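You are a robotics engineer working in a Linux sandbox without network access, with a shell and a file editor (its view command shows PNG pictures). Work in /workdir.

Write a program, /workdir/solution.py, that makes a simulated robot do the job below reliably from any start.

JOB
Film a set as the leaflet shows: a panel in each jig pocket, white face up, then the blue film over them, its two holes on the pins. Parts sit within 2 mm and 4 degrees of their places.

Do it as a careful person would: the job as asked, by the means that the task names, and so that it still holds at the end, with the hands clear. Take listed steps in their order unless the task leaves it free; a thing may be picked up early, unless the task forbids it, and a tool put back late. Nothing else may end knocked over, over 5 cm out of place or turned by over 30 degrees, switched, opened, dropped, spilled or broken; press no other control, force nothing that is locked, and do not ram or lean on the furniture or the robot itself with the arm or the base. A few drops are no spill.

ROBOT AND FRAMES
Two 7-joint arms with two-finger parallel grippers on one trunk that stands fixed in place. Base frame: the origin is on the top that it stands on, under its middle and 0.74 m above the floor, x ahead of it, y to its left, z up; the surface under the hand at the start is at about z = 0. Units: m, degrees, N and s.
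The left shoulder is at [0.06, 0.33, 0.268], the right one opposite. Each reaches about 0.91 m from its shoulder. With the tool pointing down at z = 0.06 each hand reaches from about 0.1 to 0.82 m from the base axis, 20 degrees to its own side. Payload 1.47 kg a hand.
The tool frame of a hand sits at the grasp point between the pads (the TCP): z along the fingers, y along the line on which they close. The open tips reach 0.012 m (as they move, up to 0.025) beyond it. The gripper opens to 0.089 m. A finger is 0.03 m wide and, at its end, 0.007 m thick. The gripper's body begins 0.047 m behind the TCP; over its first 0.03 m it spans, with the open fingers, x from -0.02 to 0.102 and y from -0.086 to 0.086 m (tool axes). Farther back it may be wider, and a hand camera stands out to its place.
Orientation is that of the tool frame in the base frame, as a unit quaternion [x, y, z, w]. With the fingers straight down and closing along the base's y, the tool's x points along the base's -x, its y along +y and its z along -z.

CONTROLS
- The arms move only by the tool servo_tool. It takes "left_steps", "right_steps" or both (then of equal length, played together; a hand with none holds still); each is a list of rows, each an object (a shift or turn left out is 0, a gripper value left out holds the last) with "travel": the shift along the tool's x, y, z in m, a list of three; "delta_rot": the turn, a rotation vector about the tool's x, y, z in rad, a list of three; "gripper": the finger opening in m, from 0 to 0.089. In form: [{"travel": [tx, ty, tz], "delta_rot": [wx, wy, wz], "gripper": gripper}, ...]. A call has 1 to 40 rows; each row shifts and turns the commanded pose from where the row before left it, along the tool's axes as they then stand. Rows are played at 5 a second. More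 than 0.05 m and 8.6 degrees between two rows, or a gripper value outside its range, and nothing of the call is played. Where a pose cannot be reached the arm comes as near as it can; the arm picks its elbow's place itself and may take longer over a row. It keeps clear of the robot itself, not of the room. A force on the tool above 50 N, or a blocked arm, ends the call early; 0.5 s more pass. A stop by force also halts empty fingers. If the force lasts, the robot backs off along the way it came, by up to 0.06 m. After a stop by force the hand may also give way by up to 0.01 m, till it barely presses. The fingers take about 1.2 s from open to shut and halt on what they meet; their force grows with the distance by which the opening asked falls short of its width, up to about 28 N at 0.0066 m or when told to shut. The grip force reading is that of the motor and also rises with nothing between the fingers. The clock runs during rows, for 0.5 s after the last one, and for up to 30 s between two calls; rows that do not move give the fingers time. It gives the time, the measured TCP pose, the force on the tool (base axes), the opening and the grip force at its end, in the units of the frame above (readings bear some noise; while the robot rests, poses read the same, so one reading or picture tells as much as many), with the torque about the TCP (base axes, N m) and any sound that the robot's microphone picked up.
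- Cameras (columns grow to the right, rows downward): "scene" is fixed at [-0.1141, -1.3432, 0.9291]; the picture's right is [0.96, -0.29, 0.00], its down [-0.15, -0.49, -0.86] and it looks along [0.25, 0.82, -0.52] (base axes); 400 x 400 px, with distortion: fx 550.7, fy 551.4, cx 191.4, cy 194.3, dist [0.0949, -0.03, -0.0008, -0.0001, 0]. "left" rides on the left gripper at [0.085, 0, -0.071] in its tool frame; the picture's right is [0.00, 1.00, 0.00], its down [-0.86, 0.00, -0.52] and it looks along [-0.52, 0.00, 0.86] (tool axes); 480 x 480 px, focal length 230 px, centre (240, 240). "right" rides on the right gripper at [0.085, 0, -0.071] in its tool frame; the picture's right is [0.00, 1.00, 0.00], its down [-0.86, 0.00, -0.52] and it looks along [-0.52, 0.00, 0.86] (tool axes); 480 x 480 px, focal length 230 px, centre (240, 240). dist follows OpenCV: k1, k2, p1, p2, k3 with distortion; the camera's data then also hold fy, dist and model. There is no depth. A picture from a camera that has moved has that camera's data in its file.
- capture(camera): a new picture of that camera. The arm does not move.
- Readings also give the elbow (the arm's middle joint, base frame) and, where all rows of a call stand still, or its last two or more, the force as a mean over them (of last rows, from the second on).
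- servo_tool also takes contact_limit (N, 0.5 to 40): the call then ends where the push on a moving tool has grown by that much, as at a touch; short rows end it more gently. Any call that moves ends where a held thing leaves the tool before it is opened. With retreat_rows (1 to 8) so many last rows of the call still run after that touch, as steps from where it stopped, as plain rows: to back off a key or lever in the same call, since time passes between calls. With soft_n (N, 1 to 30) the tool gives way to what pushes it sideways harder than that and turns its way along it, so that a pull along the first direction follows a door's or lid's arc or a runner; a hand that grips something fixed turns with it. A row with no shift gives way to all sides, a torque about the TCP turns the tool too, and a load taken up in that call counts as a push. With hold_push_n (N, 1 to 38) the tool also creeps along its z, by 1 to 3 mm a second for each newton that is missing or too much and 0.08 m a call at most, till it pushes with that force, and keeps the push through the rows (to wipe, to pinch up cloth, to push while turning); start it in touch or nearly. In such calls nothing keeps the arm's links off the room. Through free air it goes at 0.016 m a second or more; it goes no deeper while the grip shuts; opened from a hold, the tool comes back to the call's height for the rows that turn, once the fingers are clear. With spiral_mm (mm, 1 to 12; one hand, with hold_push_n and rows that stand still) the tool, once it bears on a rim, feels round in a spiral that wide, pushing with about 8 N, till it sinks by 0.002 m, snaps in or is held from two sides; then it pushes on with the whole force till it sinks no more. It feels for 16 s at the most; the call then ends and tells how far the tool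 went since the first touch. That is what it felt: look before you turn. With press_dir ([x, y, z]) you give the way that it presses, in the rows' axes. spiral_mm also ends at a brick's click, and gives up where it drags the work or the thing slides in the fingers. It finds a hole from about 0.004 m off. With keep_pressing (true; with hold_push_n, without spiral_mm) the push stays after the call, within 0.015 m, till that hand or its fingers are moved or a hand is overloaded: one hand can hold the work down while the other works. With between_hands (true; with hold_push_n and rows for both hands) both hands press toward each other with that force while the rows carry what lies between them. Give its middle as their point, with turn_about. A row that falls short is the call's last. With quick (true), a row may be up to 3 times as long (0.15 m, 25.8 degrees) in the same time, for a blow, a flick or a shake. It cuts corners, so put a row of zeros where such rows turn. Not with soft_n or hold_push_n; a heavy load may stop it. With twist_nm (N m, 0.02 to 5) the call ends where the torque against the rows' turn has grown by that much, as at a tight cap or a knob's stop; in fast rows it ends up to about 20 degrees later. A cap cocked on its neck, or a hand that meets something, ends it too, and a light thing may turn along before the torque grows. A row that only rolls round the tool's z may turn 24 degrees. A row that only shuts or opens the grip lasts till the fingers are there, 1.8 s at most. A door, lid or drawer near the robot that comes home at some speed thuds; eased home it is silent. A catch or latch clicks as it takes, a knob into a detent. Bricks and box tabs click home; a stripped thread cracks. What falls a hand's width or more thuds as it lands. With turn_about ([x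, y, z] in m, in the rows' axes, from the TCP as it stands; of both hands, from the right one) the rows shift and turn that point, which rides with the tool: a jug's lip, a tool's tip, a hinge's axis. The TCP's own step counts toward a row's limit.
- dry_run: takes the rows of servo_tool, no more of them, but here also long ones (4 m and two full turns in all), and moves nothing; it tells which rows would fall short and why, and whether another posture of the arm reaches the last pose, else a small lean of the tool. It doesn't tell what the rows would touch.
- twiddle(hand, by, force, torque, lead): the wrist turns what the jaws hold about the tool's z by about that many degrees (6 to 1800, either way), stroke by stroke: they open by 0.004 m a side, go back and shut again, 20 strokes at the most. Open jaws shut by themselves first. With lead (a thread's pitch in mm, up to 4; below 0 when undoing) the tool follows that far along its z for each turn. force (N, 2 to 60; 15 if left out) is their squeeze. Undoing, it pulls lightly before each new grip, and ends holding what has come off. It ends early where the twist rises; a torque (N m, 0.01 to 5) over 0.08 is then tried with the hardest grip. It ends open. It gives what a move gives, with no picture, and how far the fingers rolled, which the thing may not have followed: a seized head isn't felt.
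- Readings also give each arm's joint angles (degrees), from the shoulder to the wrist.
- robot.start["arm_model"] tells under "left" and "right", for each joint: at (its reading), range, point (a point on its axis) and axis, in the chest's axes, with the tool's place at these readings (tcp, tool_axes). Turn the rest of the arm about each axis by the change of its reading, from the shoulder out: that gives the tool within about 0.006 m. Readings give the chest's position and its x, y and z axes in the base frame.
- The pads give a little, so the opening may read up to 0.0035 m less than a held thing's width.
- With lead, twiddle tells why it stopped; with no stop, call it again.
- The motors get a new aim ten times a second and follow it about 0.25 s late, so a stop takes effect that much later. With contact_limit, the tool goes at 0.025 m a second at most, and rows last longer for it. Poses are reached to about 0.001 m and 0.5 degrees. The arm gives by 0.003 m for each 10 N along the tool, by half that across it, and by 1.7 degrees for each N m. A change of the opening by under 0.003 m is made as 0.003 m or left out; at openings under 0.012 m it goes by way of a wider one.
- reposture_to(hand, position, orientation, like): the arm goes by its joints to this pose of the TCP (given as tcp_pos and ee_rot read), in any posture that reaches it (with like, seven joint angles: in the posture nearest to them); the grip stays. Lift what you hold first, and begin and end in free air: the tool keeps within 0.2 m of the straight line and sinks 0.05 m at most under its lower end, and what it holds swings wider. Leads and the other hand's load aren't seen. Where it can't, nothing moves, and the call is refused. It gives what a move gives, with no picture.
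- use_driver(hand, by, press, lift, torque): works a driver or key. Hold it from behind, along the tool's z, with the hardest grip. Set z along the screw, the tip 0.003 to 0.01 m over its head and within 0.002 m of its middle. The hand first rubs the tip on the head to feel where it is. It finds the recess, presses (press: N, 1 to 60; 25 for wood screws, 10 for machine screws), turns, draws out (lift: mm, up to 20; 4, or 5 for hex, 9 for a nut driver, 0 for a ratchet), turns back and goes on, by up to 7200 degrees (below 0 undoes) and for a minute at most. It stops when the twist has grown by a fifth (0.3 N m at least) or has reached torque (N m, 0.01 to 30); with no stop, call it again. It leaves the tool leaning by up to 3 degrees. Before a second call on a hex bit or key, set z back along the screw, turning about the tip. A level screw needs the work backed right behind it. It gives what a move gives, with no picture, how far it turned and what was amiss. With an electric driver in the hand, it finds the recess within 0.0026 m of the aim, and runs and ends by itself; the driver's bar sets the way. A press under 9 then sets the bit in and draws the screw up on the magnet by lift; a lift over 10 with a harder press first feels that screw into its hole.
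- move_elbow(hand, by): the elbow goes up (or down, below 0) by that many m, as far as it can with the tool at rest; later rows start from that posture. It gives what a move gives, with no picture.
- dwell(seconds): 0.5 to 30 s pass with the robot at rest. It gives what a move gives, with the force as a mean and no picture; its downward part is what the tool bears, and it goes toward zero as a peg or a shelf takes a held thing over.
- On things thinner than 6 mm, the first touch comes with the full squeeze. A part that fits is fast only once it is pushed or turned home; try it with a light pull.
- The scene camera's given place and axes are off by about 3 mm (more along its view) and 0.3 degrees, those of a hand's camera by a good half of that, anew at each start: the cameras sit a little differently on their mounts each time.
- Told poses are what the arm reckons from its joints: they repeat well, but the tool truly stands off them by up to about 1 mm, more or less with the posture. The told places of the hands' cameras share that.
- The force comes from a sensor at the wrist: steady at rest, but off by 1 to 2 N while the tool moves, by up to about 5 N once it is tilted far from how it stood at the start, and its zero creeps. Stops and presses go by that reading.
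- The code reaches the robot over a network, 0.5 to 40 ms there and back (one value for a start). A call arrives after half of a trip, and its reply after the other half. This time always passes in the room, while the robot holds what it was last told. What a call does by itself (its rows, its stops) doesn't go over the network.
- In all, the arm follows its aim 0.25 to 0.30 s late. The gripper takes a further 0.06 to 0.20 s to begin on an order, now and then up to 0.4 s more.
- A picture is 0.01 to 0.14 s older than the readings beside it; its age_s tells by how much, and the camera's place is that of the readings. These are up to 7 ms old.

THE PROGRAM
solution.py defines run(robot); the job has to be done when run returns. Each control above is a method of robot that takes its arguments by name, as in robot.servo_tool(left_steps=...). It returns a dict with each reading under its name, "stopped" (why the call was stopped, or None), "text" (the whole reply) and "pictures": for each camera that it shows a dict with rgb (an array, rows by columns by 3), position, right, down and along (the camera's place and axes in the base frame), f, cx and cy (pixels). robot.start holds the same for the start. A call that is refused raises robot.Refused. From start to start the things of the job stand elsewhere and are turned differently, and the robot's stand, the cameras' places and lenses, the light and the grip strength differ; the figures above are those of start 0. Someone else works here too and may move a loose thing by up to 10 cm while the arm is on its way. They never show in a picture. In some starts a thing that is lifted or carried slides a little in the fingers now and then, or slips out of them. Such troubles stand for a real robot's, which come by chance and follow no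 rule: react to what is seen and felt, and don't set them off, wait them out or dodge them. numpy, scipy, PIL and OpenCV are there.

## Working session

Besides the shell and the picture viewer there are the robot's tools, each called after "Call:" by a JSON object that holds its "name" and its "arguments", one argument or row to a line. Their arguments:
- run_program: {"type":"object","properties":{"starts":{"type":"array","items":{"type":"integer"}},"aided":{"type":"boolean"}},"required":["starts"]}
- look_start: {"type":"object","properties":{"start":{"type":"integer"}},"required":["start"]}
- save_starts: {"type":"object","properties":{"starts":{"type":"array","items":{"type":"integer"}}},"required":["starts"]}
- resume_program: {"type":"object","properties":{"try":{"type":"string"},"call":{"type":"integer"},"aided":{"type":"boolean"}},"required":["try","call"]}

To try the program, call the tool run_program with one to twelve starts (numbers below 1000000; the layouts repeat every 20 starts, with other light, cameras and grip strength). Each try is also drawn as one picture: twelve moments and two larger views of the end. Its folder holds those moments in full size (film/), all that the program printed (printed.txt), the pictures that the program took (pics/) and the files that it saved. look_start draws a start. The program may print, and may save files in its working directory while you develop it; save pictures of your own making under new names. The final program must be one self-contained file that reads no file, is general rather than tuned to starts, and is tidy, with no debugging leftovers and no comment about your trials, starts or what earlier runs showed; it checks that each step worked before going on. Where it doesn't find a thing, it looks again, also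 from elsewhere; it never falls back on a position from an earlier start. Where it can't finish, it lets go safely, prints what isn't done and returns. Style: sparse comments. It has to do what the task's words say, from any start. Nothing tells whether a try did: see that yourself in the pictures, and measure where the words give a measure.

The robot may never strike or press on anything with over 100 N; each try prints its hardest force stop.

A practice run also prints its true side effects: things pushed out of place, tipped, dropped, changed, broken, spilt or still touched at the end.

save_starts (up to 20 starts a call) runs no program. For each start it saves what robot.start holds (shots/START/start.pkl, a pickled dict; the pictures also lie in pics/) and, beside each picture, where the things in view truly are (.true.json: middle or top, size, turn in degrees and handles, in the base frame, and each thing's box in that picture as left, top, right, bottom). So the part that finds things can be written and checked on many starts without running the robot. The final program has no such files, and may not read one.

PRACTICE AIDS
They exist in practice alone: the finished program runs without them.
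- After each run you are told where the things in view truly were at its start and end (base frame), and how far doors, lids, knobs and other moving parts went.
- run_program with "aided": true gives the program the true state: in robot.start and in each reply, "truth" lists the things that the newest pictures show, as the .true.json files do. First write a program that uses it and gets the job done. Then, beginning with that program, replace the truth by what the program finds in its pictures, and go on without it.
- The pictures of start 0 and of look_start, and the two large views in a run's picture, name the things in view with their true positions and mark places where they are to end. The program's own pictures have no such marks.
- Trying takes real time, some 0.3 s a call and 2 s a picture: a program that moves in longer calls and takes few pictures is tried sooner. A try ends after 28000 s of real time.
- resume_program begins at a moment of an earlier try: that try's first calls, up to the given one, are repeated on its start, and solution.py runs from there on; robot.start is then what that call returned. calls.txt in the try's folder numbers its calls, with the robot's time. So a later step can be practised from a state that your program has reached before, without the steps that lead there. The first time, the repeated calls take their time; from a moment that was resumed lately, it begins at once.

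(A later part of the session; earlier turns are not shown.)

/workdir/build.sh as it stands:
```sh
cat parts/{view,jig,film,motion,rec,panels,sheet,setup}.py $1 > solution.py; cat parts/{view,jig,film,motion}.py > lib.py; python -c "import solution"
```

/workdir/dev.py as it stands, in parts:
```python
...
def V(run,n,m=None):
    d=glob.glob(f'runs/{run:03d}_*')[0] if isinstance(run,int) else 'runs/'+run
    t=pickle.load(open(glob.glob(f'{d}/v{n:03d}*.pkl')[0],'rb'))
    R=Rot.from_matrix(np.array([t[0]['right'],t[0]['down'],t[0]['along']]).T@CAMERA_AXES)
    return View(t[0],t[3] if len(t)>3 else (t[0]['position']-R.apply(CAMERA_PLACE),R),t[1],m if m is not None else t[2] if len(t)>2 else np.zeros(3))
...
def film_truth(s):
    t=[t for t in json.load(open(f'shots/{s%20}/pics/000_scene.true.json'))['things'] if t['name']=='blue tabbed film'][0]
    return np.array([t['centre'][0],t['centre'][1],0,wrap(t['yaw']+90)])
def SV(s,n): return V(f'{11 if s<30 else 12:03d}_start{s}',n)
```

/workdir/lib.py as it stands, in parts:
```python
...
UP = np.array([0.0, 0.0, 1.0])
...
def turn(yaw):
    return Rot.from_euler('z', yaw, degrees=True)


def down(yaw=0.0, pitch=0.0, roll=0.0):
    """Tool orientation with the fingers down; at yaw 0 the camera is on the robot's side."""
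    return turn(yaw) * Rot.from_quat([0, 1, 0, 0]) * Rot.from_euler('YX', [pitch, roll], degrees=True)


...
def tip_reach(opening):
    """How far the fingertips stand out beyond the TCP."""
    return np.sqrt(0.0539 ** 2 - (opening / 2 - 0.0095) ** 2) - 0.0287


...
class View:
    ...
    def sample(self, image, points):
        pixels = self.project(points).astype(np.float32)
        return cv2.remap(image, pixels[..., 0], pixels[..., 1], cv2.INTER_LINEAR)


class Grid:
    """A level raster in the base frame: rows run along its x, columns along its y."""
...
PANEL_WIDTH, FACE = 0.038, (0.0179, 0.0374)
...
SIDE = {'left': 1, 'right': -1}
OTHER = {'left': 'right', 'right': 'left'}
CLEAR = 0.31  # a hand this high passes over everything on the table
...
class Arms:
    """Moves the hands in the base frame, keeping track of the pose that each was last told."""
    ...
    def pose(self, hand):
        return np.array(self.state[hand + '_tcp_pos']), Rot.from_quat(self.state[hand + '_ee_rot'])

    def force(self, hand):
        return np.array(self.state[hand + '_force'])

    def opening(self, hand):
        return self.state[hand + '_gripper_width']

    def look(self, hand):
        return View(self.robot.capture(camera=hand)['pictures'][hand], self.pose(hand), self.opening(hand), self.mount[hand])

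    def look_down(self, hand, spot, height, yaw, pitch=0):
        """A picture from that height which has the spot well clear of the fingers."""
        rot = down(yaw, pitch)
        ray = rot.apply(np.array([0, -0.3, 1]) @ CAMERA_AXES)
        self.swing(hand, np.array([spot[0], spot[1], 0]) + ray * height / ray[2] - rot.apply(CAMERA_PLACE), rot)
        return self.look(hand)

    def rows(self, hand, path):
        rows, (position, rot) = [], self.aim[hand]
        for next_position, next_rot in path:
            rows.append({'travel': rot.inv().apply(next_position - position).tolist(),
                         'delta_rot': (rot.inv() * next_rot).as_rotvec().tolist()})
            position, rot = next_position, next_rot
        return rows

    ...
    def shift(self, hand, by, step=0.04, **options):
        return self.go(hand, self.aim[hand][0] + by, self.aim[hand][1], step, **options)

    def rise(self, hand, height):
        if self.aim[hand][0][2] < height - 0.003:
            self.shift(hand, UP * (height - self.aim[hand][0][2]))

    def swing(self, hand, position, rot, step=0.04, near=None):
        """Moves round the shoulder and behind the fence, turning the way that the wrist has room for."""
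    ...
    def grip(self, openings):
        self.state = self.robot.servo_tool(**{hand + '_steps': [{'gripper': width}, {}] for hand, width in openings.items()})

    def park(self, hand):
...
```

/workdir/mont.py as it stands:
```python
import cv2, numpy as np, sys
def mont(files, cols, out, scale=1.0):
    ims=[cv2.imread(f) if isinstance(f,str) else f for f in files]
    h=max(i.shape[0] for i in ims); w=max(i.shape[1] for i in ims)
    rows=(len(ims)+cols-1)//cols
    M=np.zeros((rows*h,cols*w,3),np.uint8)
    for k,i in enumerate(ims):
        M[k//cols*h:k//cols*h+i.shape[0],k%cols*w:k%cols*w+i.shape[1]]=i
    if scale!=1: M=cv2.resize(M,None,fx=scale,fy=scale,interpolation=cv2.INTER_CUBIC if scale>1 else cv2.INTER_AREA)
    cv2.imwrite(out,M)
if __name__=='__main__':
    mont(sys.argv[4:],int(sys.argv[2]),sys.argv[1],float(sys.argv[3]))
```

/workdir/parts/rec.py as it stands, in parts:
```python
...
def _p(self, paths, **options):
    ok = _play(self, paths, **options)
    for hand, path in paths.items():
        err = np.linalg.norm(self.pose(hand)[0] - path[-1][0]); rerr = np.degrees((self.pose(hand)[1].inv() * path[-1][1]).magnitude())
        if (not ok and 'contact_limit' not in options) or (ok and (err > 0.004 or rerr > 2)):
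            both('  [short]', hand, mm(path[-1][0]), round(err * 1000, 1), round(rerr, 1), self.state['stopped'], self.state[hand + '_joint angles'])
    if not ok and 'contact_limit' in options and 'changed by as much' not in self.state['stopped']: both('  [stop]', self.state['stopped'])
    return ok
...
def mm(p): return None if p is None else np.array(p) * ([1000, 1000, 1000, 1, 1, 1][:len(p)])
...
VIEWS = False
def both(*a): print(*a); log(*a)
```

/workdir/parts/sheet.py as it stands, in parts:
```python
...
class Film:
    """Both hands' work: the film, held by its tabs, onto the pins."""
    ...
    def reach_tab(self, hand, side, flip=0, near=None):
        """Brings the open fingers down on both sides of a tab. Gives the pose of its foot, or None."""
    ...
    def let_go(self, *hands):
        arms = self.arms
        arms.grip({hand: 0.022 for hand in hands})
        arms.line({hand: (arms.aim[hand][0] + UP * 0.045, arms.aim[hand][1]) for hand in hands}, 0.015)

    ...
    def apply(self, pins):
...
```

Call:
{"name": "run_program", "arguments": {
  "starts": [6,0,8,14]
}}

```text
start 6: the program ran to its end; ended at 318 s after 215 calls; force stops 0; side effects: none; picture: runs/019_start6/film.png
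truly, at the start (base frame, m): framed light panel middle [0.411, 0.292, 0.014], turned -91.0 degrees; framed light panel middle [0.417, 0.199, 0.014], turned -90.0 degrees; framed light panel middle [0.347, 0.299, 0.014], turned -87.0 degrees; framed light panel middle [0.357, 0.198, 0.014], turned -92.0 degrees; framed light panel middle [0.274, 0.298, 0.014], turned -91.0 degrees; framed light panel middle [0.282, 0.197, 0.014], turned -90.0 degrees; blue tabbed film middle [0.522, -0.535, 0.013], turned -73.0 degrees; filming leaflet middle [0.584, -0.137, 0.133], turned -89.0 degrees
truly, at the end (base frame, m): blue tabbed film middle [0.351, -0.02, 0.028], turned -90.0 degrees
Done: six panels are seated and the film lies on both pins.

start 0: the program ran to its end; ended at 256 s after 100 calls; force stops 3, the hardest at 52 N; side effects: none; picture: runs/019_start0/film.png
truly, at the start (base frame, m): framed light panel middle [0.409, 0.145, 0.014], turned -87.0 degrees; framed light panel middle [0.417, 0.051, 0.014], turned -95.0 degrees; framed light panel middle [0.345, 0.151, 0.014], turned -95.0 degrees; framed light panel middle [0.358, 0.05, 0.014], turned -92.0 degrees; framed light panel middle [0.276, 0.148, 0.014], turned -92.0 degrees; framed light panel middle [0.287, 0.05, 0.014], turned -88.0 degrees; blue tabbed film middle [0.259, -0.183, 0.022], turned -69.0 degrees; filming leaflet middle [0.603, -0.077, 0.133], turned -88.0 degrees
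truly, at the end (base frame, m): framed light panel middle [0.409, 0.145, 0.014], turned -87.0 degrees; framed light panel middle [0.417, 0.051, 0.014], turned -95.0 degrees; framed light panel middle [0.345, 0.151, 0.014], turned -95.0 degrees; framed light panel middle [0.358, 0.05, 0.014], turned -92.0 degrees; framed light panel middle [0.276, 0.148, 0.014], turned -92.0 degrees; framed light panel middle [0.287, 0.05, 0.014], turned -88.0 degrees; blue tabbed film middle [0.259, -0.18, 0.023], turned -69.0 degrees
  [short] right [ 263.26 -185.42  310.  ] 272.6 1.7 stopped in row 4 (right hand): the force on the tool passed its limit at 50 N (the readings are from after the stop); the commanded pose is now the measured one [53.1, -33.5, -51.5, 170.8, -43.5, 40.5, -158.4]
  [short] right [ 260.1  -186.09  310.  ] 277.5 1.4 stopped in row 3 (right hand): the force on the tool passed its limit at 51 N (the readings are from after the stop); the commanded pose is now the measured one [52.0, -31.9, -50.7, 171.8, -43.4, 38.1, -158.9]
  [short] right [ 260.63 -186.18  310.  ] 281.9 0.9 stopped in row 3 (right hand): the force on the tool passed its limit at 52 N (the readings are from after the stop); the commanded pose is now the measured one [53.7, -30.4, -53.4, 172.0, -43.6, 35.6, -159.5]
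Not done: the film could not be taken off the jig, and no panel is in

start 8: the program ran to its end; ended at 346 s after 242 calls; force stops 0; side effects: none; picture: runs/019_start8/film.png
truly, at the start (base frame, m): framed light panel middle [0.369, 0.101, 0.014], turned -90.0 degrees; framed light panel middle [0.367, -0.001, 0.014], turned -90.0 degrees; framed light panel middle [0.299, 0.102, 0.014], turned -92.0 degrees; framed light panel middle [0.3, -0.004, 0.014], turned -91.0 degrees; framed light panel middle [0.236, 0.096, 0.014], turned -89.0 degrees; framed light panel middle [0.232, -0.003, 0.014], turned -90.0 degrees; blue tabbed film middle [0.022, -0.554, 0.013], turned 149.0 degrees; filming leaflet middle [0.521, -0.139, 0.133], turned -90.0 degrees
truly, at the end (base frame, m): blue tabbed film middle [0.3, -0.22, 0.028], turned -90.0 degrees
  [short] right [300.91 -13.84 310.  ] 557.8 88.6 stopped in row 10 (right hand): the held thing left the tool; the commanded pose is now the measured one [-32.1, -43.4, -17.8, 137.7, -12.3, 84.3, -135.5]
  [short] right [300.87 155.76  44.  ] 8.3 1.9 None [32.4, 33.4, 33.9, 110.3, -26.6, 45.8, -98.3]
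  [short] right [ 302.98 -324.18   84.  ] 4.1 1.4 None [16.5, -33.4, -19.2, 172.2, -15.8, 41.6, -168.9]
  [short] right [ 302.74 -325.33   44.  ] 5.9 0.5 None [18.2, -24.4, -23.2, 173.6, -17.9, 30.6, -167.7]
  [short] right [ 302.74 -325.33   44.  ] 5.6 0.5 None [18.2, -24.4, -23.3, 173.6, -17.9, 30.6, -167.7]
  [short] right [ 302.74 -325.33   44.  ] 5.6 0.4 None [18.1, -24.4, -23.3, 173.6, -17.9, 30.5, -167.7]
Done: six panels are seated and the film lies on both pins.

start 14: the program ran to its end; ended at 522 s after 336 calls; force stops 0; side effects: none; picture: runs/019_start14/film.png
truly, at the start (base frame, m): framed light panel middle [0.319, 0.295, 0.014], turned -86.0 degrees; framed light panel middle [0.317, 0.199, 0.014], turned -90.0 degrees; framed light panel middle [0.253, 0.297, 0.014], turned -91.0 degrees; framed light panel middle [0.255, 0.199, 0.014], turned -86.0 degrees; framed light panel middle [0.19, 0.298, 0.014], turned -90.0 degrees; framed light panel middle [0.185, 0.196, 0.014], turned -91.0 degrees; blue tabbed film middle [0.409, -0.361, 0.016], turned -7.0 degrees; filming leaflet middle [0.487, 0.015, 0.133], turned -91.0 degrees
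truly, at the end (base frame, m): framed light panel middle [0.319, 0.295, 0.014], turned -86.0 degrees; framed light panel middle [0.307, 0.027, 0.014], turned -90.0 degrees; framed light panel middle [0.253, 0.297, 0.014], turned -91.0 degrees; framed light panel middle [0.255, 0.199, 0.014], turned -86.0 degrees; framed light panel middle [0.19, 0.298, 0.014], turned -90.0 degrees; framed light panel middle [0.185, 0.196, 0.014], turned -91.0 degrees; blue tabbed film middle [0.409, -0.361, 0.016], turned -7.0 degrees
left [254.72 199.33  38.49] 59.7 0.2 None [-0.1, -51.1, 27.5, 178.4, 52.1, 53.2, -100.2]
  [short] left [254.75 200.18  63.  ] 40.0 0.2 None [3.7, -50.8, 22.0, 178.5, 47.2, 51.9, -97.4]
  [short] left [254.7  199.82  48.66] 54.4 0.4 None [3.7, -50.8, 22.0, 178.5, 47.2, 51.9, -97.4]
  [short] left [254.7  199.82  37.66] 58.8 0.4 None [0.1, -50.3, 27.3, 178.4, 52.2, 52.7, -100.6]
  [short] left [254.82 200.27  63.  ] 40.3 0.4 None [3.9, -50.7, 22.0, 178.3, 46.6, 51.9, -96.6]
  [short] left [254.71 199.43  48.83] 54.6 0.4 None [3.9, -50.7, 22.0, 178.3, 46.6, 51.9, -96.6]
  [short] left [254.71 199.43  37.83] 60.7 0.4 None [0.0, -50.8, 27.3, 178.2, 51.5, 53.2, -99.9]
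  [short] left [254.83 200.12  63.  ] 40.4 0.1 None [2.4, -51.6, 23.8, 178.4, 48.4, 53.0, -97.5]
  [short] left [254.82 199.77  48.57] 54.9 0.3 None [2.4, -51.6, 23.8, 178.4, 48.4, 53.0, -97.5]
  [short] left [254.82 199.77  37.57] 61.1 0.3 None [-0.1, -51.1, 27.4, 178.4, 51.9, 53.4, -99.9]
  [short] left [254.69 200.55  63.  ] 39.9 0.2 None [3.8, -50.6, 21.7, 178.4, 46.7, 51.9, -97.3]
  [short] left [254.81 199.54  49.35] 53.6 0.3 None [3.8, -50.6, 21.7, 178.4, 46.7, 51.9, -97.3]
  [short] left [254.81 199.54  38.35] 58.8 0.3 None [0.0, -50.5, 27.0, 178.4, 51.7, 53.0, -100.5]
  [short] left [254.55 200.18  63.  ] 39.7 0.3 None [2.4, -51.2, 23.5, 178.4, 48.2, 53.0, -97.7]
  [short] left [254.83 199.54  48.33] 54.4 0.2 None [2.4, -51.2, 23.5, 178.4, 48.2, 53.0, -97.7]
  [short] left [254.83 199.54  37.33] 61.1 0.2 None [-0.1, -51.0, 27.1, 178.3, 51.6, 53.5, -100.1]
  [short] left [254.54 199.81  63.  ] 40.7 0.1 None [-2.0, -53.2, 28.8, 177.9, 52.3, 56.1, -100.1]
  [short] left [254.59 199.74  48.59] 53.7 0.1 None [-1.9, -52.9, 28.9, 178.0, 52.5, 55.8, -100.2]
  [short] left [254.59 199.74  37.59] 61.8 0.1 None [-0.8, -51.8, 28.3, 178.3, 52.4, 54.2, -100.1]
  [short] left [254.82 200.2   63.  ] 39.2 0.2 None [2.2, -51.2, 23.7, 178.4, 48.6, 52.9, -98.3]
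  [short] left [254.89 199.37  48.72] 53.6 0.2 None [2.2, -51.2, 23.7, 178.4, 48.6, 52.9, -98.3]
  [short] left [254.89 199.37  37.72] 60.1 0.2 None [-0.2, -50.6, 27.3, 178.3, 52.1, 53.1, -100.6]
  [short] left [254.9 200.7  63. ] 40.0 0.2 None [2.3, -52.0, 23.8, 178.6, 48.3, 53.1, -97.6]
  [short] left [254.75 199.43  49.19] 53.8 0.2 None [2.3, -52.0, 23.8, 178.6, 48.3, 53.1, -97.6]
  [short] left [254.75 199.43  38.19] 61.6 0.2 None [-0.2, -51.9, 27.5, 178.5, 51.7, 53.9, -99.7]
Not done: 5 of the pockets have no panel seated, and the film is not on
```

```bash
cd /workdir; for s in 6 8; do echo == $s; grep -vE "view|held|placed|panel|down|  touch \[[^]]*\]$" runs/019_start$s/log.txt | cut -c1-170 | tail -42; done; echo == 0; grep -v view runs/019_start0/log.txt | cut -c1-150 | head -12; python - <<'E'
from dev import *
def last(d): 
    n=len(glob.glob(f'runs/{d}/v*.pkl')); return np.ascontiguousarray(V(d,n-1).rgb[:,:,::-1])
mont([last('019_start6'),last('019_start8')]+[np.ascontiguousarray(V('019_start0',n).rgb[:,:,::-1]) for n in (3,4,5,6)],3,'v/a.png')
E
```

```text
== 6
jig 0.76214796 [354. -16.   0.   0.]
film 0.91 [ 520. -532.    5.   18.] [ 521.52 -534.73    1.11   16.7 ]
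cal [349.25 -19.99  -2.1    0.25]
cal [350.16 -20.28  -2.08   0.23]
mount [ 0.61  0.28 -2.09] [349.85 -19.67]
pin [349.13 -19.44  -0.24   0.34]
cal [347.98 -15.89  -0.17   0.01]
cal [353.46 -17.69  -0.14   0.05]
mount [-1.84 -3.45 -1.16] [349.82 -19.53]
pin [349.6  -20.25  -0.66   0.01]
seated [False, False, False, False, False, False] [array([417., 201.,  15.,   0.]), array([411., 294.,  15.,   0.]), array([358., 199.,  15.,  -2.]), array([347., 301.,  
seated [np.True_, np.True_, np.True_, np.True_, np.True_, np.True_] []
film 0.88 [ 521.52 -534.73    5.     18.  ] [ 522.47 -535.34    2.71   16.77]
  strain 78.03403037885383
  plans [(0.8, -1, 0, [350.0, -290.0, 10.0, -24.0])]
  end right [ 553.06 -636.83    2.71   16.77] [ 551.99 -636.31    0.76   16.88]
  end right [ 551.99 -636.31    0.76   16.88] [ 551.93 -636.15    0.78   16.88]
  touch [-0.13 -0.45 23.92] [-0.6  0.6  0.3]
  laid 0.0013 [4.2 5.7 0.1] [ 0.24  2.08 34.7 ]
film 0.86 [ 349.82 -289.53    5.    -26.  ] [ 351.99 -288.69    8.22  -24.68]
  strain 0.011478552481732495
  end left [ 396.25 -192.38    8.22  -24.68] [ 395.01 -191.64    7.24  -24.76]
  end left [ 395.01 -191.64    7.24  -24.76] [ 394.94 -191.62    7.33  -24.77]
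  touch [ 0.16 -0.08 22.47] [0.5 0.3 0.4]
  end right [ 307.73 -385.01    8.22  -24.68] [ 306.33 -385.02    7.39  -24.22]
  end right [ 306.33 -385.02    7.39  -24.22] [ 306.2  -384.99    7.22  -24.26]
  touch [ 0.2   0.59 23.58] [-0.5  0.2  1.2]
  lift [(0.0007, array([ 1.4, -0.8, -0.4])), (0.0013, array([-1.5,  0.1,  0.3]))]
  lift [(0.0007, array([ 1.6, -0.7,  0. ])), (0.0013, array([-1.7,  0.7,  0.2]))]
  lift [(0.0007, array([ 0.6,  0.1, -0.1])), (0.0013, array([-0.7,  0. ,  0.4]))]
  ring left [ 4.35  0.48 44.23] [0.56 0.48 0.  ] 0.9506692216217782
  ring right [ 6.19 -0.29 38.44] [ 0.97 -0.29  0.  ] 0.9506692216217782
  pull 0.05052059037847531
  pull 0.5005205350681167
  pull 2.000594721632265
  pin left (array([-0.86,  0.63, 20.3 ]), np.float64(-0.019)) 2.8497269562836913
  pin right (array([-0.25, -0.33, 18.26]), np.float64(-0.019)) 2.8497269562836913
  check [array([0.45, 0.56, 0.  ]), array([0.27, 0.61, 0.  ])]
== 8
film 0.81 [  23.81 -555.46    5.     58.  ] [  22.37 -554.34   -2.83 -121.08]
  strain 481.8464812959562
  plans [(0.3, 1, 0, [301.0, 50.0, 10.0, 0.0])]
  end right [ 113.16 -609.05   -2.83 -121.08] [ 112.12 -609.65   -0.55 -121.18]
  end right [ 112.12 -609.65   -0.55 -121.18] [ 112.03 -609.84   -0.46 -121.2 ]
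  touch [ 0.37 -0.66 25.36] [-0.1 -0.1  0.7]
  laid 0.0 [-0.5 -0.5  0. ] [ -95.87 -719.06  300.2 ]
film 0.73 [ 170.37 -550.34    5.     86.  ] None
film 0.94 [ 170.37 -550.34    5.     86.  ] [ 171.27 -552.03    3.96  -93.47]
  strain 276.6685997130701
  plans [(0.3, 1, 0, [301.0, 50.0, 10.0, 0.0])]
  end right [ 277.08 -558.44    3.96  -93.47] [ 275.28 -558.94    6.98  -93.67]
  end right [ 275.28 -558.94    6.98  -93.67] [ 275.33 -559.19    7.04  -93.8 ]
  touch [ 0.77 -0.21 25.06] [-0.3 -0.4  0.6]
  [short] right [300.87 155.76  44.  ] 8.3 1.9 None [32.4, 33.4, 33.9, 110.3, -26.6, 45.8, -98.3]
  laid 0.0011 [ -2.9 -18.6   6.3] [ 0.33 -8.16 32.5 ]
film 0.88 [300.9   41.76   5.    -2.  ] [300.36  42.85  12.74   0.26]
  strain 0
  end left [299.88 148.85  12.74   0.26] [314.23 147.92  -1.17   0.04]
  end left [314.23 147.92  -1.17   0.04] [314.07 147.65   0.12   0.09]
  touch [ 0.33 -0.45 36.68] [ 0.3 -0.3  0. ]
  end right [300.84 -63.15  12.74   0.26] [301.31 -62.2    7.51  -0.11]
  end right [301.31 -62.2    7.51  -0.11] [301.11 -62.07   7.11  -0.13]
  touch [ 0.59 -0.13 27.89] [-0.5 -0.8  1. ]
  lift [(0.0011, array([6.2, 0. , 0.2])), (0.0011, array([-6.3, -0.7,  0.1]))]
  lift [(0.0015, array([5.6, 0.1, 0. ])), (0.0011, array([-6.1, -0.7, -0.2]))]
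  lift [(0.0011, array([5.7, 0.3, 0.1])), (0.0011, array([-5.8, -0.6,  0. ]))]
  ring right [ 0.65 -0.92 28.39] [-5.18 -0.92  0.  ] 2.7999241190111945
  [short] right [ 302.98 -324.18   84.  ] 4.1 1.4 None [16.5, -33.4, -19.2, 172.2, -15.8, 41.6, -168.9]
  ring left [-6.77 -0.89 45.2 ] [-9.09 -0.89  0.  ] 1.2000631213974515
  ring right [ 2.77 -0.1  28.03] [-2.97 -0.1   0.  ] 1.2000631213974515
  ring left [ 1.16  1.7  44.83] [-1.09  1.7   0.  ] 3.399128287728187
  ring right [ 5.8   1.83 27.48] [-0.44  1.83  0.  ] 3.399128287728187
  pull 3.1990525024789074
  pin left (array([-1.74,  0.25, 24.18]), np.float64(0.029)) 2.59955779917291
  pin right (array([ 0.76,  0.6 , 15.57]), np.float64(0.008)) 2.59955779917291
  pin left (array([-1.25,  0.77, 21.82]), np.float64(0.016)) 1.1490146720849599
  pin right (array([ 0.24,  0.56, 16.09]), np.float64(0.014)) 1.1490146720849599
  [short] right [ 302.74 -325.33   44.  ] 5.9 0.5 None [18.2, -24.4, -23.2, 173.6, -17.9, 30.6, -167.7]
  [short] right [ 302.74 -325.33   44.  ] 5.6 0.5 None [18.2, -24.4, -23.3, 173.6, -17.9, 30.6, -167.7]
  [short] right [ 302.74 -325.33   44.  ] 5.6 0.4 None [18.1, -24.4, -23.3, 173.6, -17.9, 30.5, -167.7]
  check [array([-0.37,  0.39, -0.  ]), array([-0.61,  0.65, -0.  ])]
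== 0
jig 0.5097578 [ 350. -168.    0.    0.]
film 0.41 [ 264. -264.    5.  -90.] None
film 0.19 [ 264. -316.    5.  -90.] None
film 0.78 [ 258. -184.    5.   22.] [ 258.65 -181.21    2.8    21.35]
  plans [(0.1, -1, 0, [350.0, -438.0, 10.0, 0.0])]
  end right [ 297.24 -279.94    2.8    21.35] [ 297.42 -280.28    2.08   21.42]
  end right [ 297.42 -280.28    2.08   21.42] [ 297.42 -280.17    2.28   21.37]
  touch [ 0.68  0.17 36.62] [-0.5  0.   1.1]
  laid 0.0 [-0.1 -0.2  0.1] [-90.1 358.  300. ]
film 0.73 [ 258.65 -181.21    5.     22.  ] [ 258.19 -180.82    4.43   21.39]
  plans [(0.1, -1, 0, [350.0, -438.0, 10.0, 0.0])]
  end right [ 296.84 -279.52    4.43   21.39] [ 296.73 -280.92    3.88   21.37]
```

View /workdir/v/a.png

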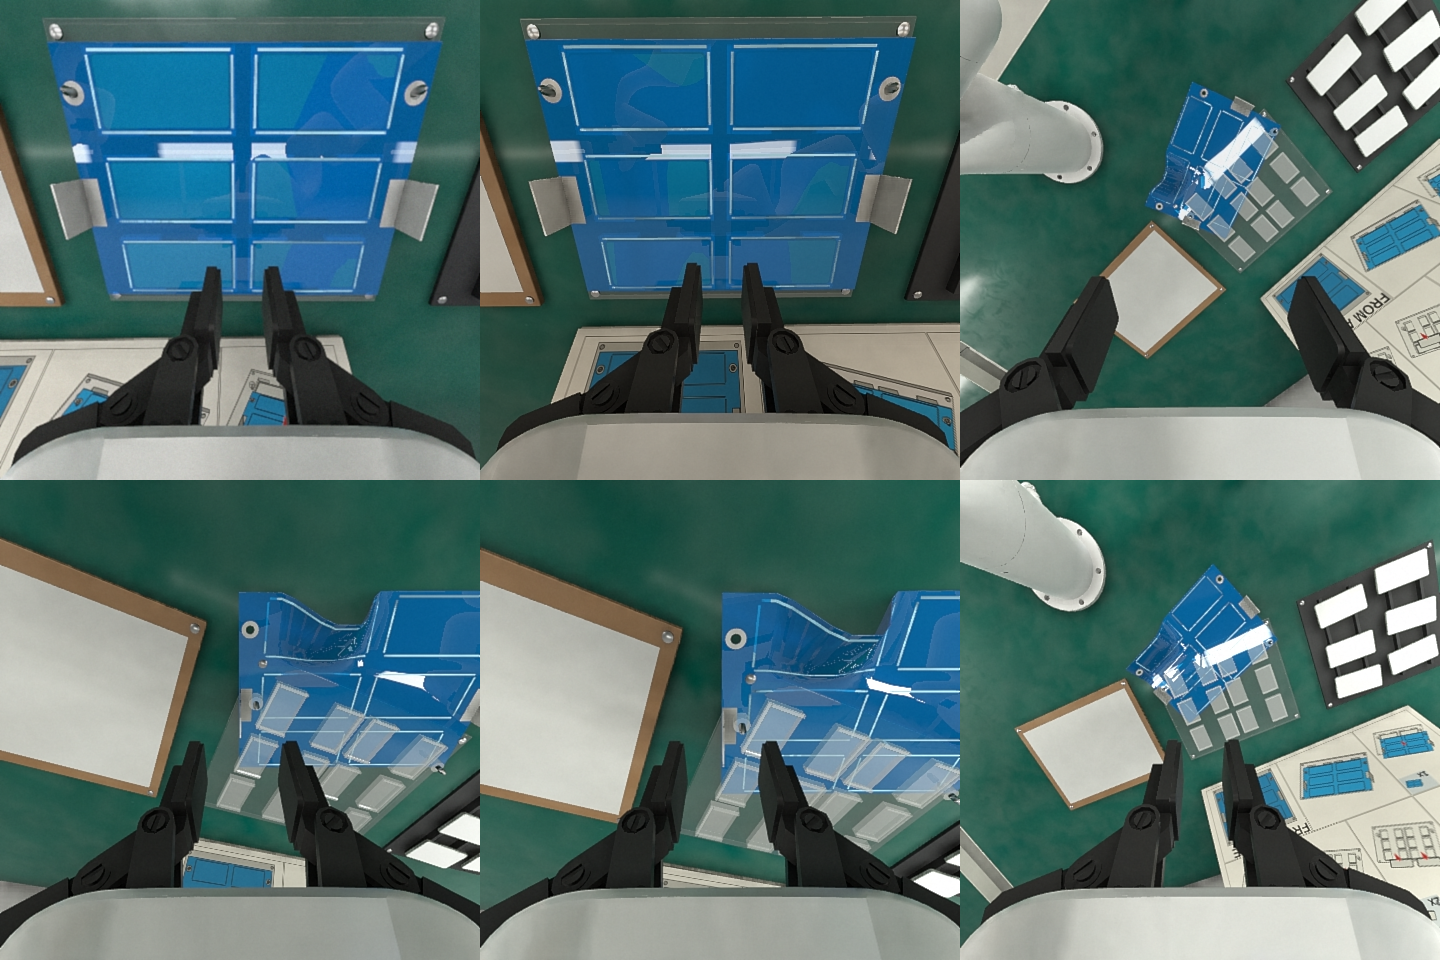

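```bash
cd /workdir; cat > job_r1.py <<'E'


def run(robot):
    arms = Arms(robot)
    for hand in SIDE:
        arms.rise(hand, CLEAR + 0.02)
    for hand in SIDE:
        arms.park(hand)
    m = robot.start['arm_model']['left']
    print({k: (v if k != 'joints' else None) for k, v in m.items()} if isinstance(m, dict) else m)
    def test(hand, p, rot):
        r = robot.dry_run(**{hand + '_steps': arms.rows(hand, [(p + UP * 0.08, rot), (p, rot)])})
        return r
    first = True
    for hand, yaw in (('left', 90), ('left', -90), ('right', -90)):
        arms.park(OTHER[hand])
        arms.swing(hand, np.array([0.3, 0.12, 0.15]), down(yaw))
        for pitch in (20, 35):
            for c in ((0.19, 0.298), (0.185, 0.196), (0.185, 0.25), (0.253, 0.297), (0.194, -0.066)):
                rot = down(yaw, pitch)
                p = np.array([*c, 0.0085]) + turn(yaw).apply([0.006, 0, 0]) - rot.apply([-0.015, 0, tip_reach(PANEL_WIDTH)])
                r = test(hand, p, rot)
                if first: print(r.keys()); first = False
                print(hand, yaw, pitch, c, r['text'][:130].replace('\n', ' '))
    arms.swing('right', np.array([0.3, -0.3, 0.15]), down(0), near=-150)
    for c in ((0.3, -0.326), (0.31, -0.326)):
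        for yaw, pitch in ((0, 0), (0, 10), (180, 0), (-30, 0)):
            print(c, yaw, pitch, test('right', np.array([*c, 0.044]), down(yaw, pitch))['text'][:150].replace('\n', ' '))
E
bash build.sh job_r1.py
```

```text
(no output)
```

Call:
{"name": "run_program", "arguments": {
  "starts": [14]
}}

```text
start 14: the program ran to its end; ended at 35 s after 50 calls; force stops 0; side effects: none; picture: runs/020_start14/film.png
truly, at the start (base frame, m): framed light panel middle [0.319, 0.295, 0.014], turned -86.0 degrees; framed light panel middle [0.317, 0.199, 0.014], turned -90.0 degrees; framed light panel middle [0.253, 0.297, 0.014], turned -91.0 degrees; framed light panel middle [0.255, 0.199, 0.014], turned -86.0 degrees; framed light panel middle [0.19, 0.298, 0.014], turned -90.0 degrees; framed light panel middle [0.185, 0.196, 0.014], turned -91.0 degrees; blue tabbed film middle [0.409, -0.361, 0.016], turned -7.0 degrees; filming leaflet middle [0.487, 0.015, 0.133], turned -91.0 degrees
truly, at the end (base frame, m): framed light panel middle [0.319, 0.295, 0.014], turned -86.0 degrees; framed light panel middle [0.317, 0.199, 0.014], turned -90.0 degrees; blue tabbed film middle [0.409, -0.361, 0.016], turned -7.0 degrees; filming leaflet middle [0.487, 0.015, 0.133], turned -91.0 degrees
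nd would fall short: row 1, 2 (row 1: joint 2, 4 at its end (1 is at the shoulder); short by 0.035 m and 8.0 degrees; anoth
left 90 35 (0.185, 0.25) left hand would fall short: row 1, 2 (row 1: joint 2, 4 at its end (1 is at the shoulder); short by 0.044 m and 8.0 degrees; no cl
left 90 35 (0.253, 0.297) every row is in reach
left 90 35 (0.194, -0.066) every row is in reach
left -90 20 (0.19, 0.298) left hand would fall short: row 1, 2 (row 1: the arm would meet the robot's body; short by 0.009 m and 1.0 degrees; no clear postu
left -90 20 (0.185, 0.196) every row is in reach
left -90 20 (0.185, 0.25) every row is in reach
left -90 20 (0.253, 0.297) every row is in reach
left -90 20 (0.194, -0.066) every row is in reach
left -90 35 (0.19, 0.298) left hand would fall short: row 2 (row 2: the arm would meet the robot's body; short by 0.06 m and 0.0 degrees; no clear posture r
left -90 35 (0.185, 0.196) every row is in reach
left -90 35 (0.185, 0.25) every row is in reach
left -90 35 (0.253, 0.297) every row is in reach
left -90 35 (0.194, -0.066) every row is in reach
right -90 20 (0.19, 0.298) right hand would fall short: row 2 (row 2: the arm would meet the robot's body; short by 0.063 m and 0.0 degrees; no clear posture
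right -90 20 (0.185, 0.196) every row is in reach
right -90 20 (0.185, 0.25) every row is in reach
right -90 20 (0.253, 0.297) every row is in reach
right -90 20 (0.194, -0.066) every row is in reach
right -90 35 (0.19, 0.298) right hand would fall short: row 2 (row 2: the arm would meet the robot's body; short by 0.056 m and 0.0 degrees; no clear posture
right -90 35 (0.185, 0.196) every row is in reach
right -90 35 (0.185, 0.25) every row is in reach
right -90 35 (0.253, 0.297) every row is in reach
right -90 35 (0.194, -0.066) right hand would fall short: row 1 (row 1: the arm would meet the robot's body; short by 0.008 m and 1.0 degrees; another posture 
(0.3, -0.326) 0 0 every row is in reach
(0.3, -0.326) 0 10 every row is in reach
(0.3, -0.326) 180 0 right hand would fall short: row 1, 2 (row 1: joint 2, 7 at its end (1 is at the shoulder); short by 0.025 m and 114.0 degrees; another posture of the
(0.3, -0.326) -30 0 every row is in reach
(0.31, -0.326) 0 0 every row is in reach
(0.31, -0.326) 0 10 every row is in reach
(0.31, -0.326) 180 0 right hand would fall short: row 1, 2 (row 1: joint 2, 7 at its end (1 is at the shoulder); short by 0.026 m and 114.0 degrees; another posture of the
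(0.31, -0.326) -30 0 every row is in reach
```

```bash
cd /workdir; head -9 runs/020_start14/printed.txt | cut -c1-1500
```

```text
{'at': [83.0, -40.83, -71.35, 117.95, -38.98, 80.21, -155.12], 'range': [[-175.0, 175.0], [-116.0, 118.0], [-175.0, 175.0], [-3.0, 181.0], [-175.0, 175.0], [-95.0, 178.0], [-175.0, 175.0]], 'point': [[0.06, 0.33, 0.0], [0.06, 0.33, 0.0], [0.0367, 0.5201, 0.2217], [0.0876, 0.5136, 0.2327], [0.4236, 0.4116, 0.2339], [0.4236, 0.4116, 0.2339], [0.4926, 0.3796, 0.137]], 'axis': [[0.0, 0.0, -1.0], [0.9926, 0.1218, 0.0], [0.0797, -0.649, -0.7566], [0.2301, 0.7505, -0.6195], [-0.8941, 0.4144, 0.1699], [0.4206, 0.9073, 0.0005], [-0.0005, -0.0004, 1.0]], 'slides': [False, False, False, False, False, False, False], 'tcp': [0.4927, 0.3797, -0.0128], 'tool_axes': [[-1.0, -0.0001, -0.0005], [-0.0001, 1.0, 0.0004], [0.0005, 0.0004, -1.0]]}
dict_keys(['stopped', 'text', 'left hand would fall short', 'pictures'])
left 90 20 (0.19, 0.298) left hand would fall short: row 1, 2 (row 1: the arm would meet the robot's body; short by 0.048 m and 5.0 degrees; no clear postu
left 90 20 (0.185, 0.196) left hand would fall short: row 1, 2 (row 1: joint 2, 4 at its end (1 is at the shoulder); short by 0.012 m and 2.0 degrees; anoth
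left 90 20 (0.185, 0.25) left hand would fall short: row 1, 2 (row 1: joint 2, 4 at its end (1 is at the shoulder); short by 0.024 m and 3.0 degrees; no cl
left 90 20 (0.253, 0.297) every row is in reach
left 90 20 (0.194, -0.066) every row is in reach
left 90 35 (0.19, 0.298) left hand would fall short: row 1, 2 (row 1: the arm would meet the robot's body; short by 0.044 m and 7.0 degrees; no clear postu
left 90 35 (0.185, 0.196) left hand would fall short: row 1, 2 (row 1: joint 2, 4 at its end (1 is at the shoulder); short by 0.035 m and 8.0 degrees; anoth
```

```bash
cd /workdir; python - <<'E'
s=open('parts/rec.py').read()
s=s.replace("self.state['stopped'], self.state[hand + '_joint angles'])","(self.state['stopped'] or ' '.join(l[l.find('('):] for l in self.state['text'].split('\\n') if 'out of reach' in l))[:90], self.state[hand + '_joint angles'])")
s=s.replace("def both(*a): print(*a); log(*a)","_n = [0]\ndef both(*a):\n    _n[0] += 1; log(*a)\n    if _n[0] <= 4: print(*a)")
open('parts/rec.py','w').write(s)
E
cat > job_r2.py <<'E'


def run(robot):
    global log
    log = print
    arms = Arms(robot)
    for hand in SIDE:
        arms.rise(hand, CLEAR + 0.02)
    for hand in SIDE:
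        arms.park(hand)
    film = Film(arms, np.array([0.35, -0.17, 0, 0])); arms.fence = 0.38
    film.pose = np.array([0.2587, -0.1812, 0.002, 21.35])
    end = film.reach_tab('right', 1, 0)
    arms.grip({'right': 0.0})
    arms.look('right')
    for k in range(8):
        ok = arms.shift('right', np.array([-0.01, 0.002, 0.001]), 0.003, contact_limit=15)
        print(k, ok, mm(arms.pose('right')[0]), arms.force('right'), arms.opening('right'))
        if np.linalg.norm(arms.force('right')) > 30: break
    arms.look('right')
    film.let_go('right')
    arms.look_down('right', (0.26, -0.18), 0.3, -45, 15)
E
bash build.sh job_r2.py
```

```text
(no output)
```

Call:
{"name": "run_program", "arguments": {
  "starts": [0]
}}

```text
start 0: the program ran to its end; ended at 42 s after 30 calls; force stops 0; side effects: none; picture: runs/021_start0/film.png
truly, at the start (base frame, m): framed light panel middle [0.409, 0.145, 0.014], turned -87.0 degrees; framed light panel middle [0.417, 0.051, 0.014], turned -95.0 degrees; framed light panel middle [0.345, 0.151, 0.014], turned -95.0 degrees; framed light panel middle [0.358, 0.05, 0.014], turned -92.0 degrees; framed light panel middle [0.276, 0.148, 0.014], turned -92.0 degrees; framed light panel middle [0.287, 0.05, 0.014], turned -88.0 degrees; blue tabbed film middle [0.259, -0.183, 0.022], turned -69.0 degrees; filming leaflet middle [0.603, -0.077, 0.133], turned -88.0 degrees
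truly, at the end (base frame, m): framed light panel middle [0.409, 0.145, 0.014], turned -87.0 degrees; framed light panel middle [0.417, 0.051, 0.014], turned -95.0 degrees; framed light panel middle [0.345, 0.151, 0.014], turned -95.0 degrees; framed light panel middle [0.358, 0.05, 0.014], turned -92.0 degrees; framed light panel middle [0.276, 0.148, 0.014], turned -92.0 degrees; framed light panel middle [0.287, 0.05, 0.014], turned -88.0 degrees; blue tabbed film middle [0.259, -0.18, 0.023], turned -69.0 degrees; filming leaflet middle [0.603, -0.077, 0.133], turned -88.0 degrees
  [view] v000_right_reach_tab t=18
  end right [220.11 -82.47   2.    21.35] [219.02 -82.36   3.47  21.13]
  [view] v001_right_reach_tab t=19
  end right [219.02 -82.36   3.47  21.13] [219.19 -82.23   3.53  21.15]
  touch [ 0.11  0.33 27.07] [ 0.  -0.1  0.8]
  [view] v002_right_run t=27
0 False [220.4 -85.1  35.1] [ 0.1 -3.2  0.9] 0.0012
1 False [220.4 -85.1  35.2] [ 0.  -3.3  1.9] 0.0012
2 False [220.4 -85.1  35.2] [ 0.1 -3.2  1.1] 0.0012
3 False [220.4 -85.1  35.2] [ 0.2 -3.2  0.9] 0.0012
4 False [220.4 -85.1  35.2] [ 0.7 -2.8  0.3] 0.0012
5 False [220.4 -85.1  35.2] [ 0.1 -4.4  2.9] 0.0012
6 False [220.4 -85.1  35.2] [ 0.8 -4.   2. ] 0.0012
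7 False [220.4 -85.1  35.2] [ 0.7 -3.9  1.4] 0.0012
  [view] v003_right_run t=36
  [view] v004_right_run t=42
```

```bash
cd /workdir; python - <<'E'
from dev import *
a=cv2.resize(np.ascontiguousarray(V(21,4).rgb[60:330,110:380,::-1]),None,fx=3,fy=3,interpolation=cv2.INTER_CUBIC)
b=cv2.resize(np.ascontiguousarray(V(21,1).rgb[60:330,0:270,::-1]),None,fx=3,fy=3,interpolation=cv2.INTER_CUBIC)
mont([a,b],2,'v/a.png')
E
```

```text
(no output)
```

View /workdir/v/a.png

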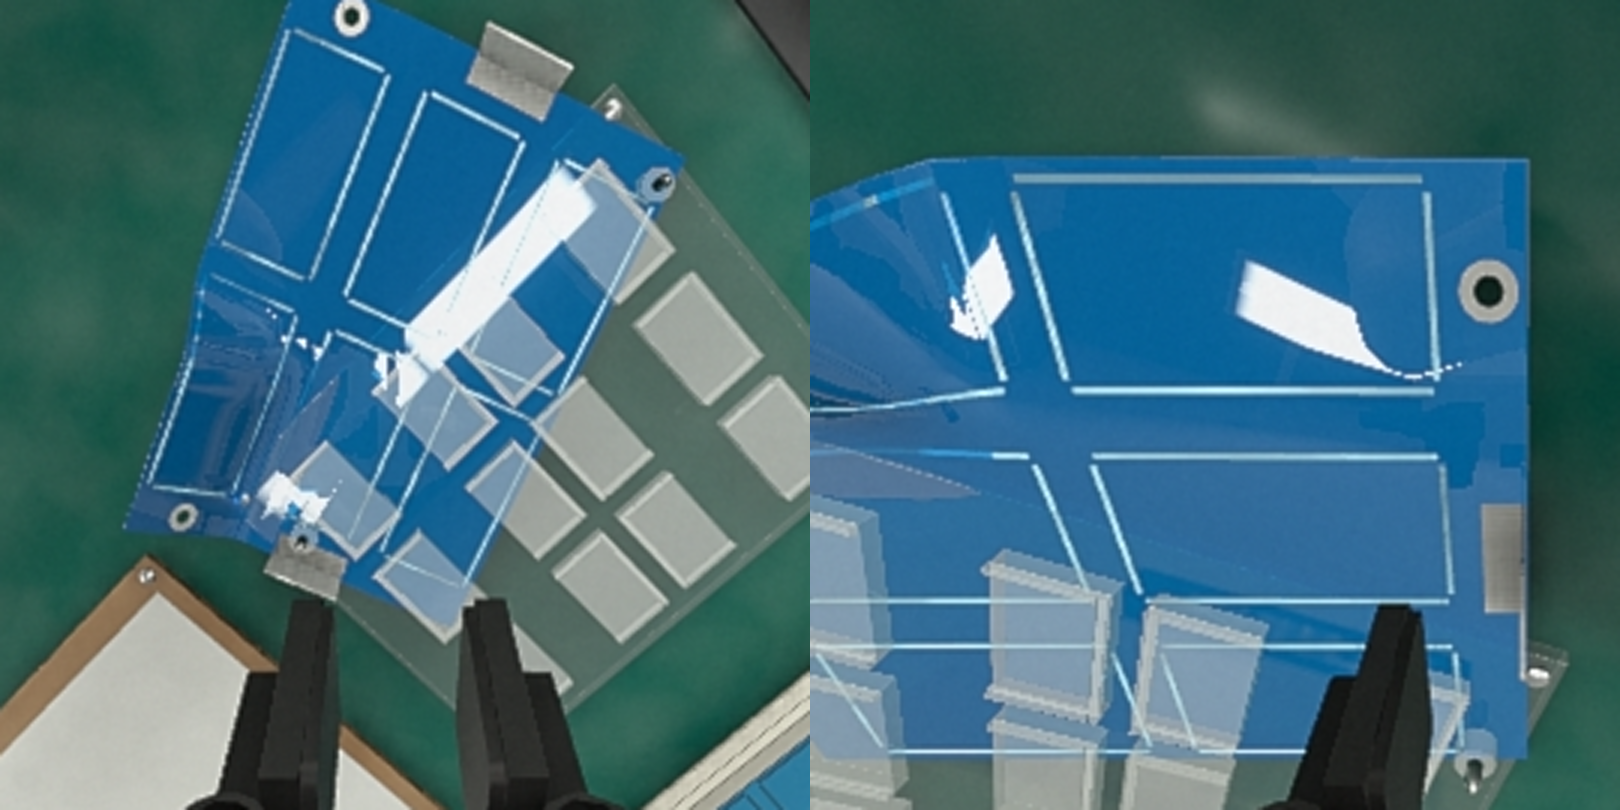

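```bash
cd /workdir; python - <<'E'
from dev import *
ims=[]
for s in (4,5,12,13,14,18):
    f=film_truth(s); best=None
    for n in range(3):
        v=SV(s+20,n); g=Grid((f[0],f[1],0.004,0),(0.15,0.15),0.0006)
        fr=v.sample(v.free,g.points); sc=(fr>0.99).mean()-0.3*np.linalg.norm(v.pos[:2]-f[:2])
        if best is None or sc>best[0]: best=(sc,v.sample(v.rgb,g.points)[::-1,::-1,::-1].copy())
    cv2.putText(best[1],str(s),(10,30),0,1,(0,255,255),2); ims.append(best[1])
mont(ims,3,'v/a.png')
E
```

```text
(no output)
```

View /workdir/v/a.png

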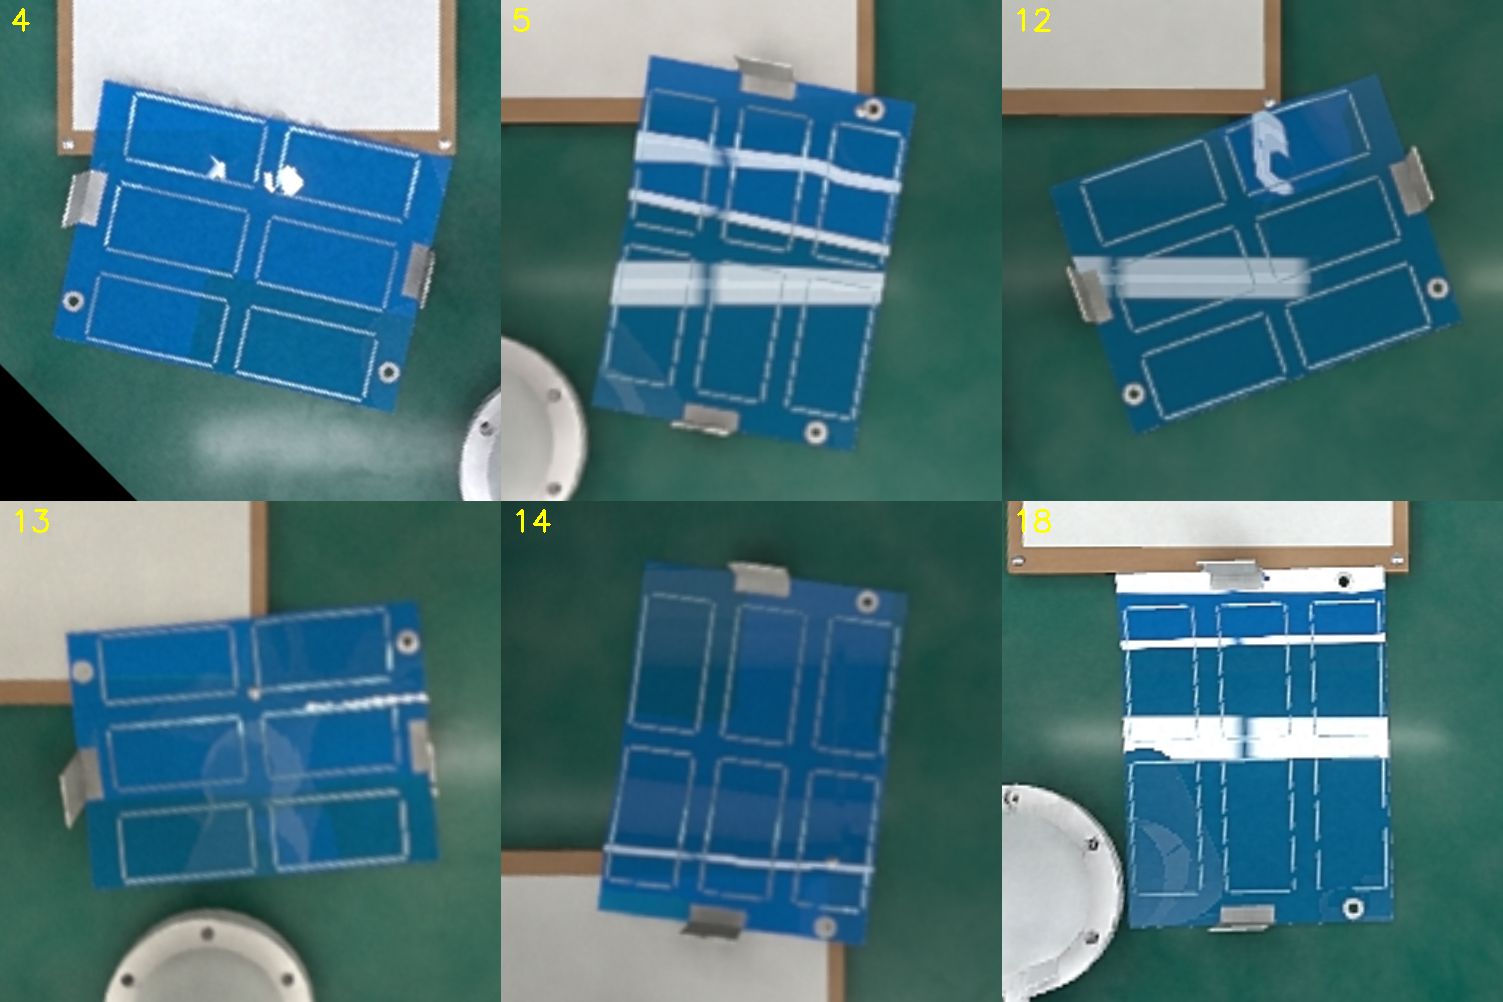

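```bash
cd /workdir; ls runs/019_start8/v*.pkl | tail -18 | xargs -n1 basename | tr '\n' ' '; python - <<'E'
from dev import *
fs=sorted(glob.glob('runs/019_start8/v*reach_tab.pkl'))
ns=[int(f.split('/')[-1][1:4]) for f in fs][-4:]
vs=[V('019_start8',n) for n in (ns[0]-1,ns[0],ns[2])]
mont([np.ascontiguousarray(v.rgb[:,:,::-1]) for v in vs]+[cv2.cvtColor((v.blue*255).astype(np.uint8),cv2.COLOR_GRAY2BGR) for v in vs],3,'v/a.png')
E
```

```text
v041_right_reach_tab.pkl v042_right_reach_tab.pkl v043_left_locate.pkl v044_left_reach_tab.pkl v045_left_reach_tab.pkl v046_right_reach_tab.pkl v047_right_reach_tab.pkl v048_left_see_ring.pkl v049_right_see_ring.pkl v050_left_see_ring.pkl v051_right_see_ring.pkl v052_left_see_ring.pkl v053_right_see_ring.pkl v054_left_see_ring.pkl v055_right_see_ring.pkl v056_left_see_ring.pkl v057_right_see_ring.pkl v058_left_on_pins.pkl 
```

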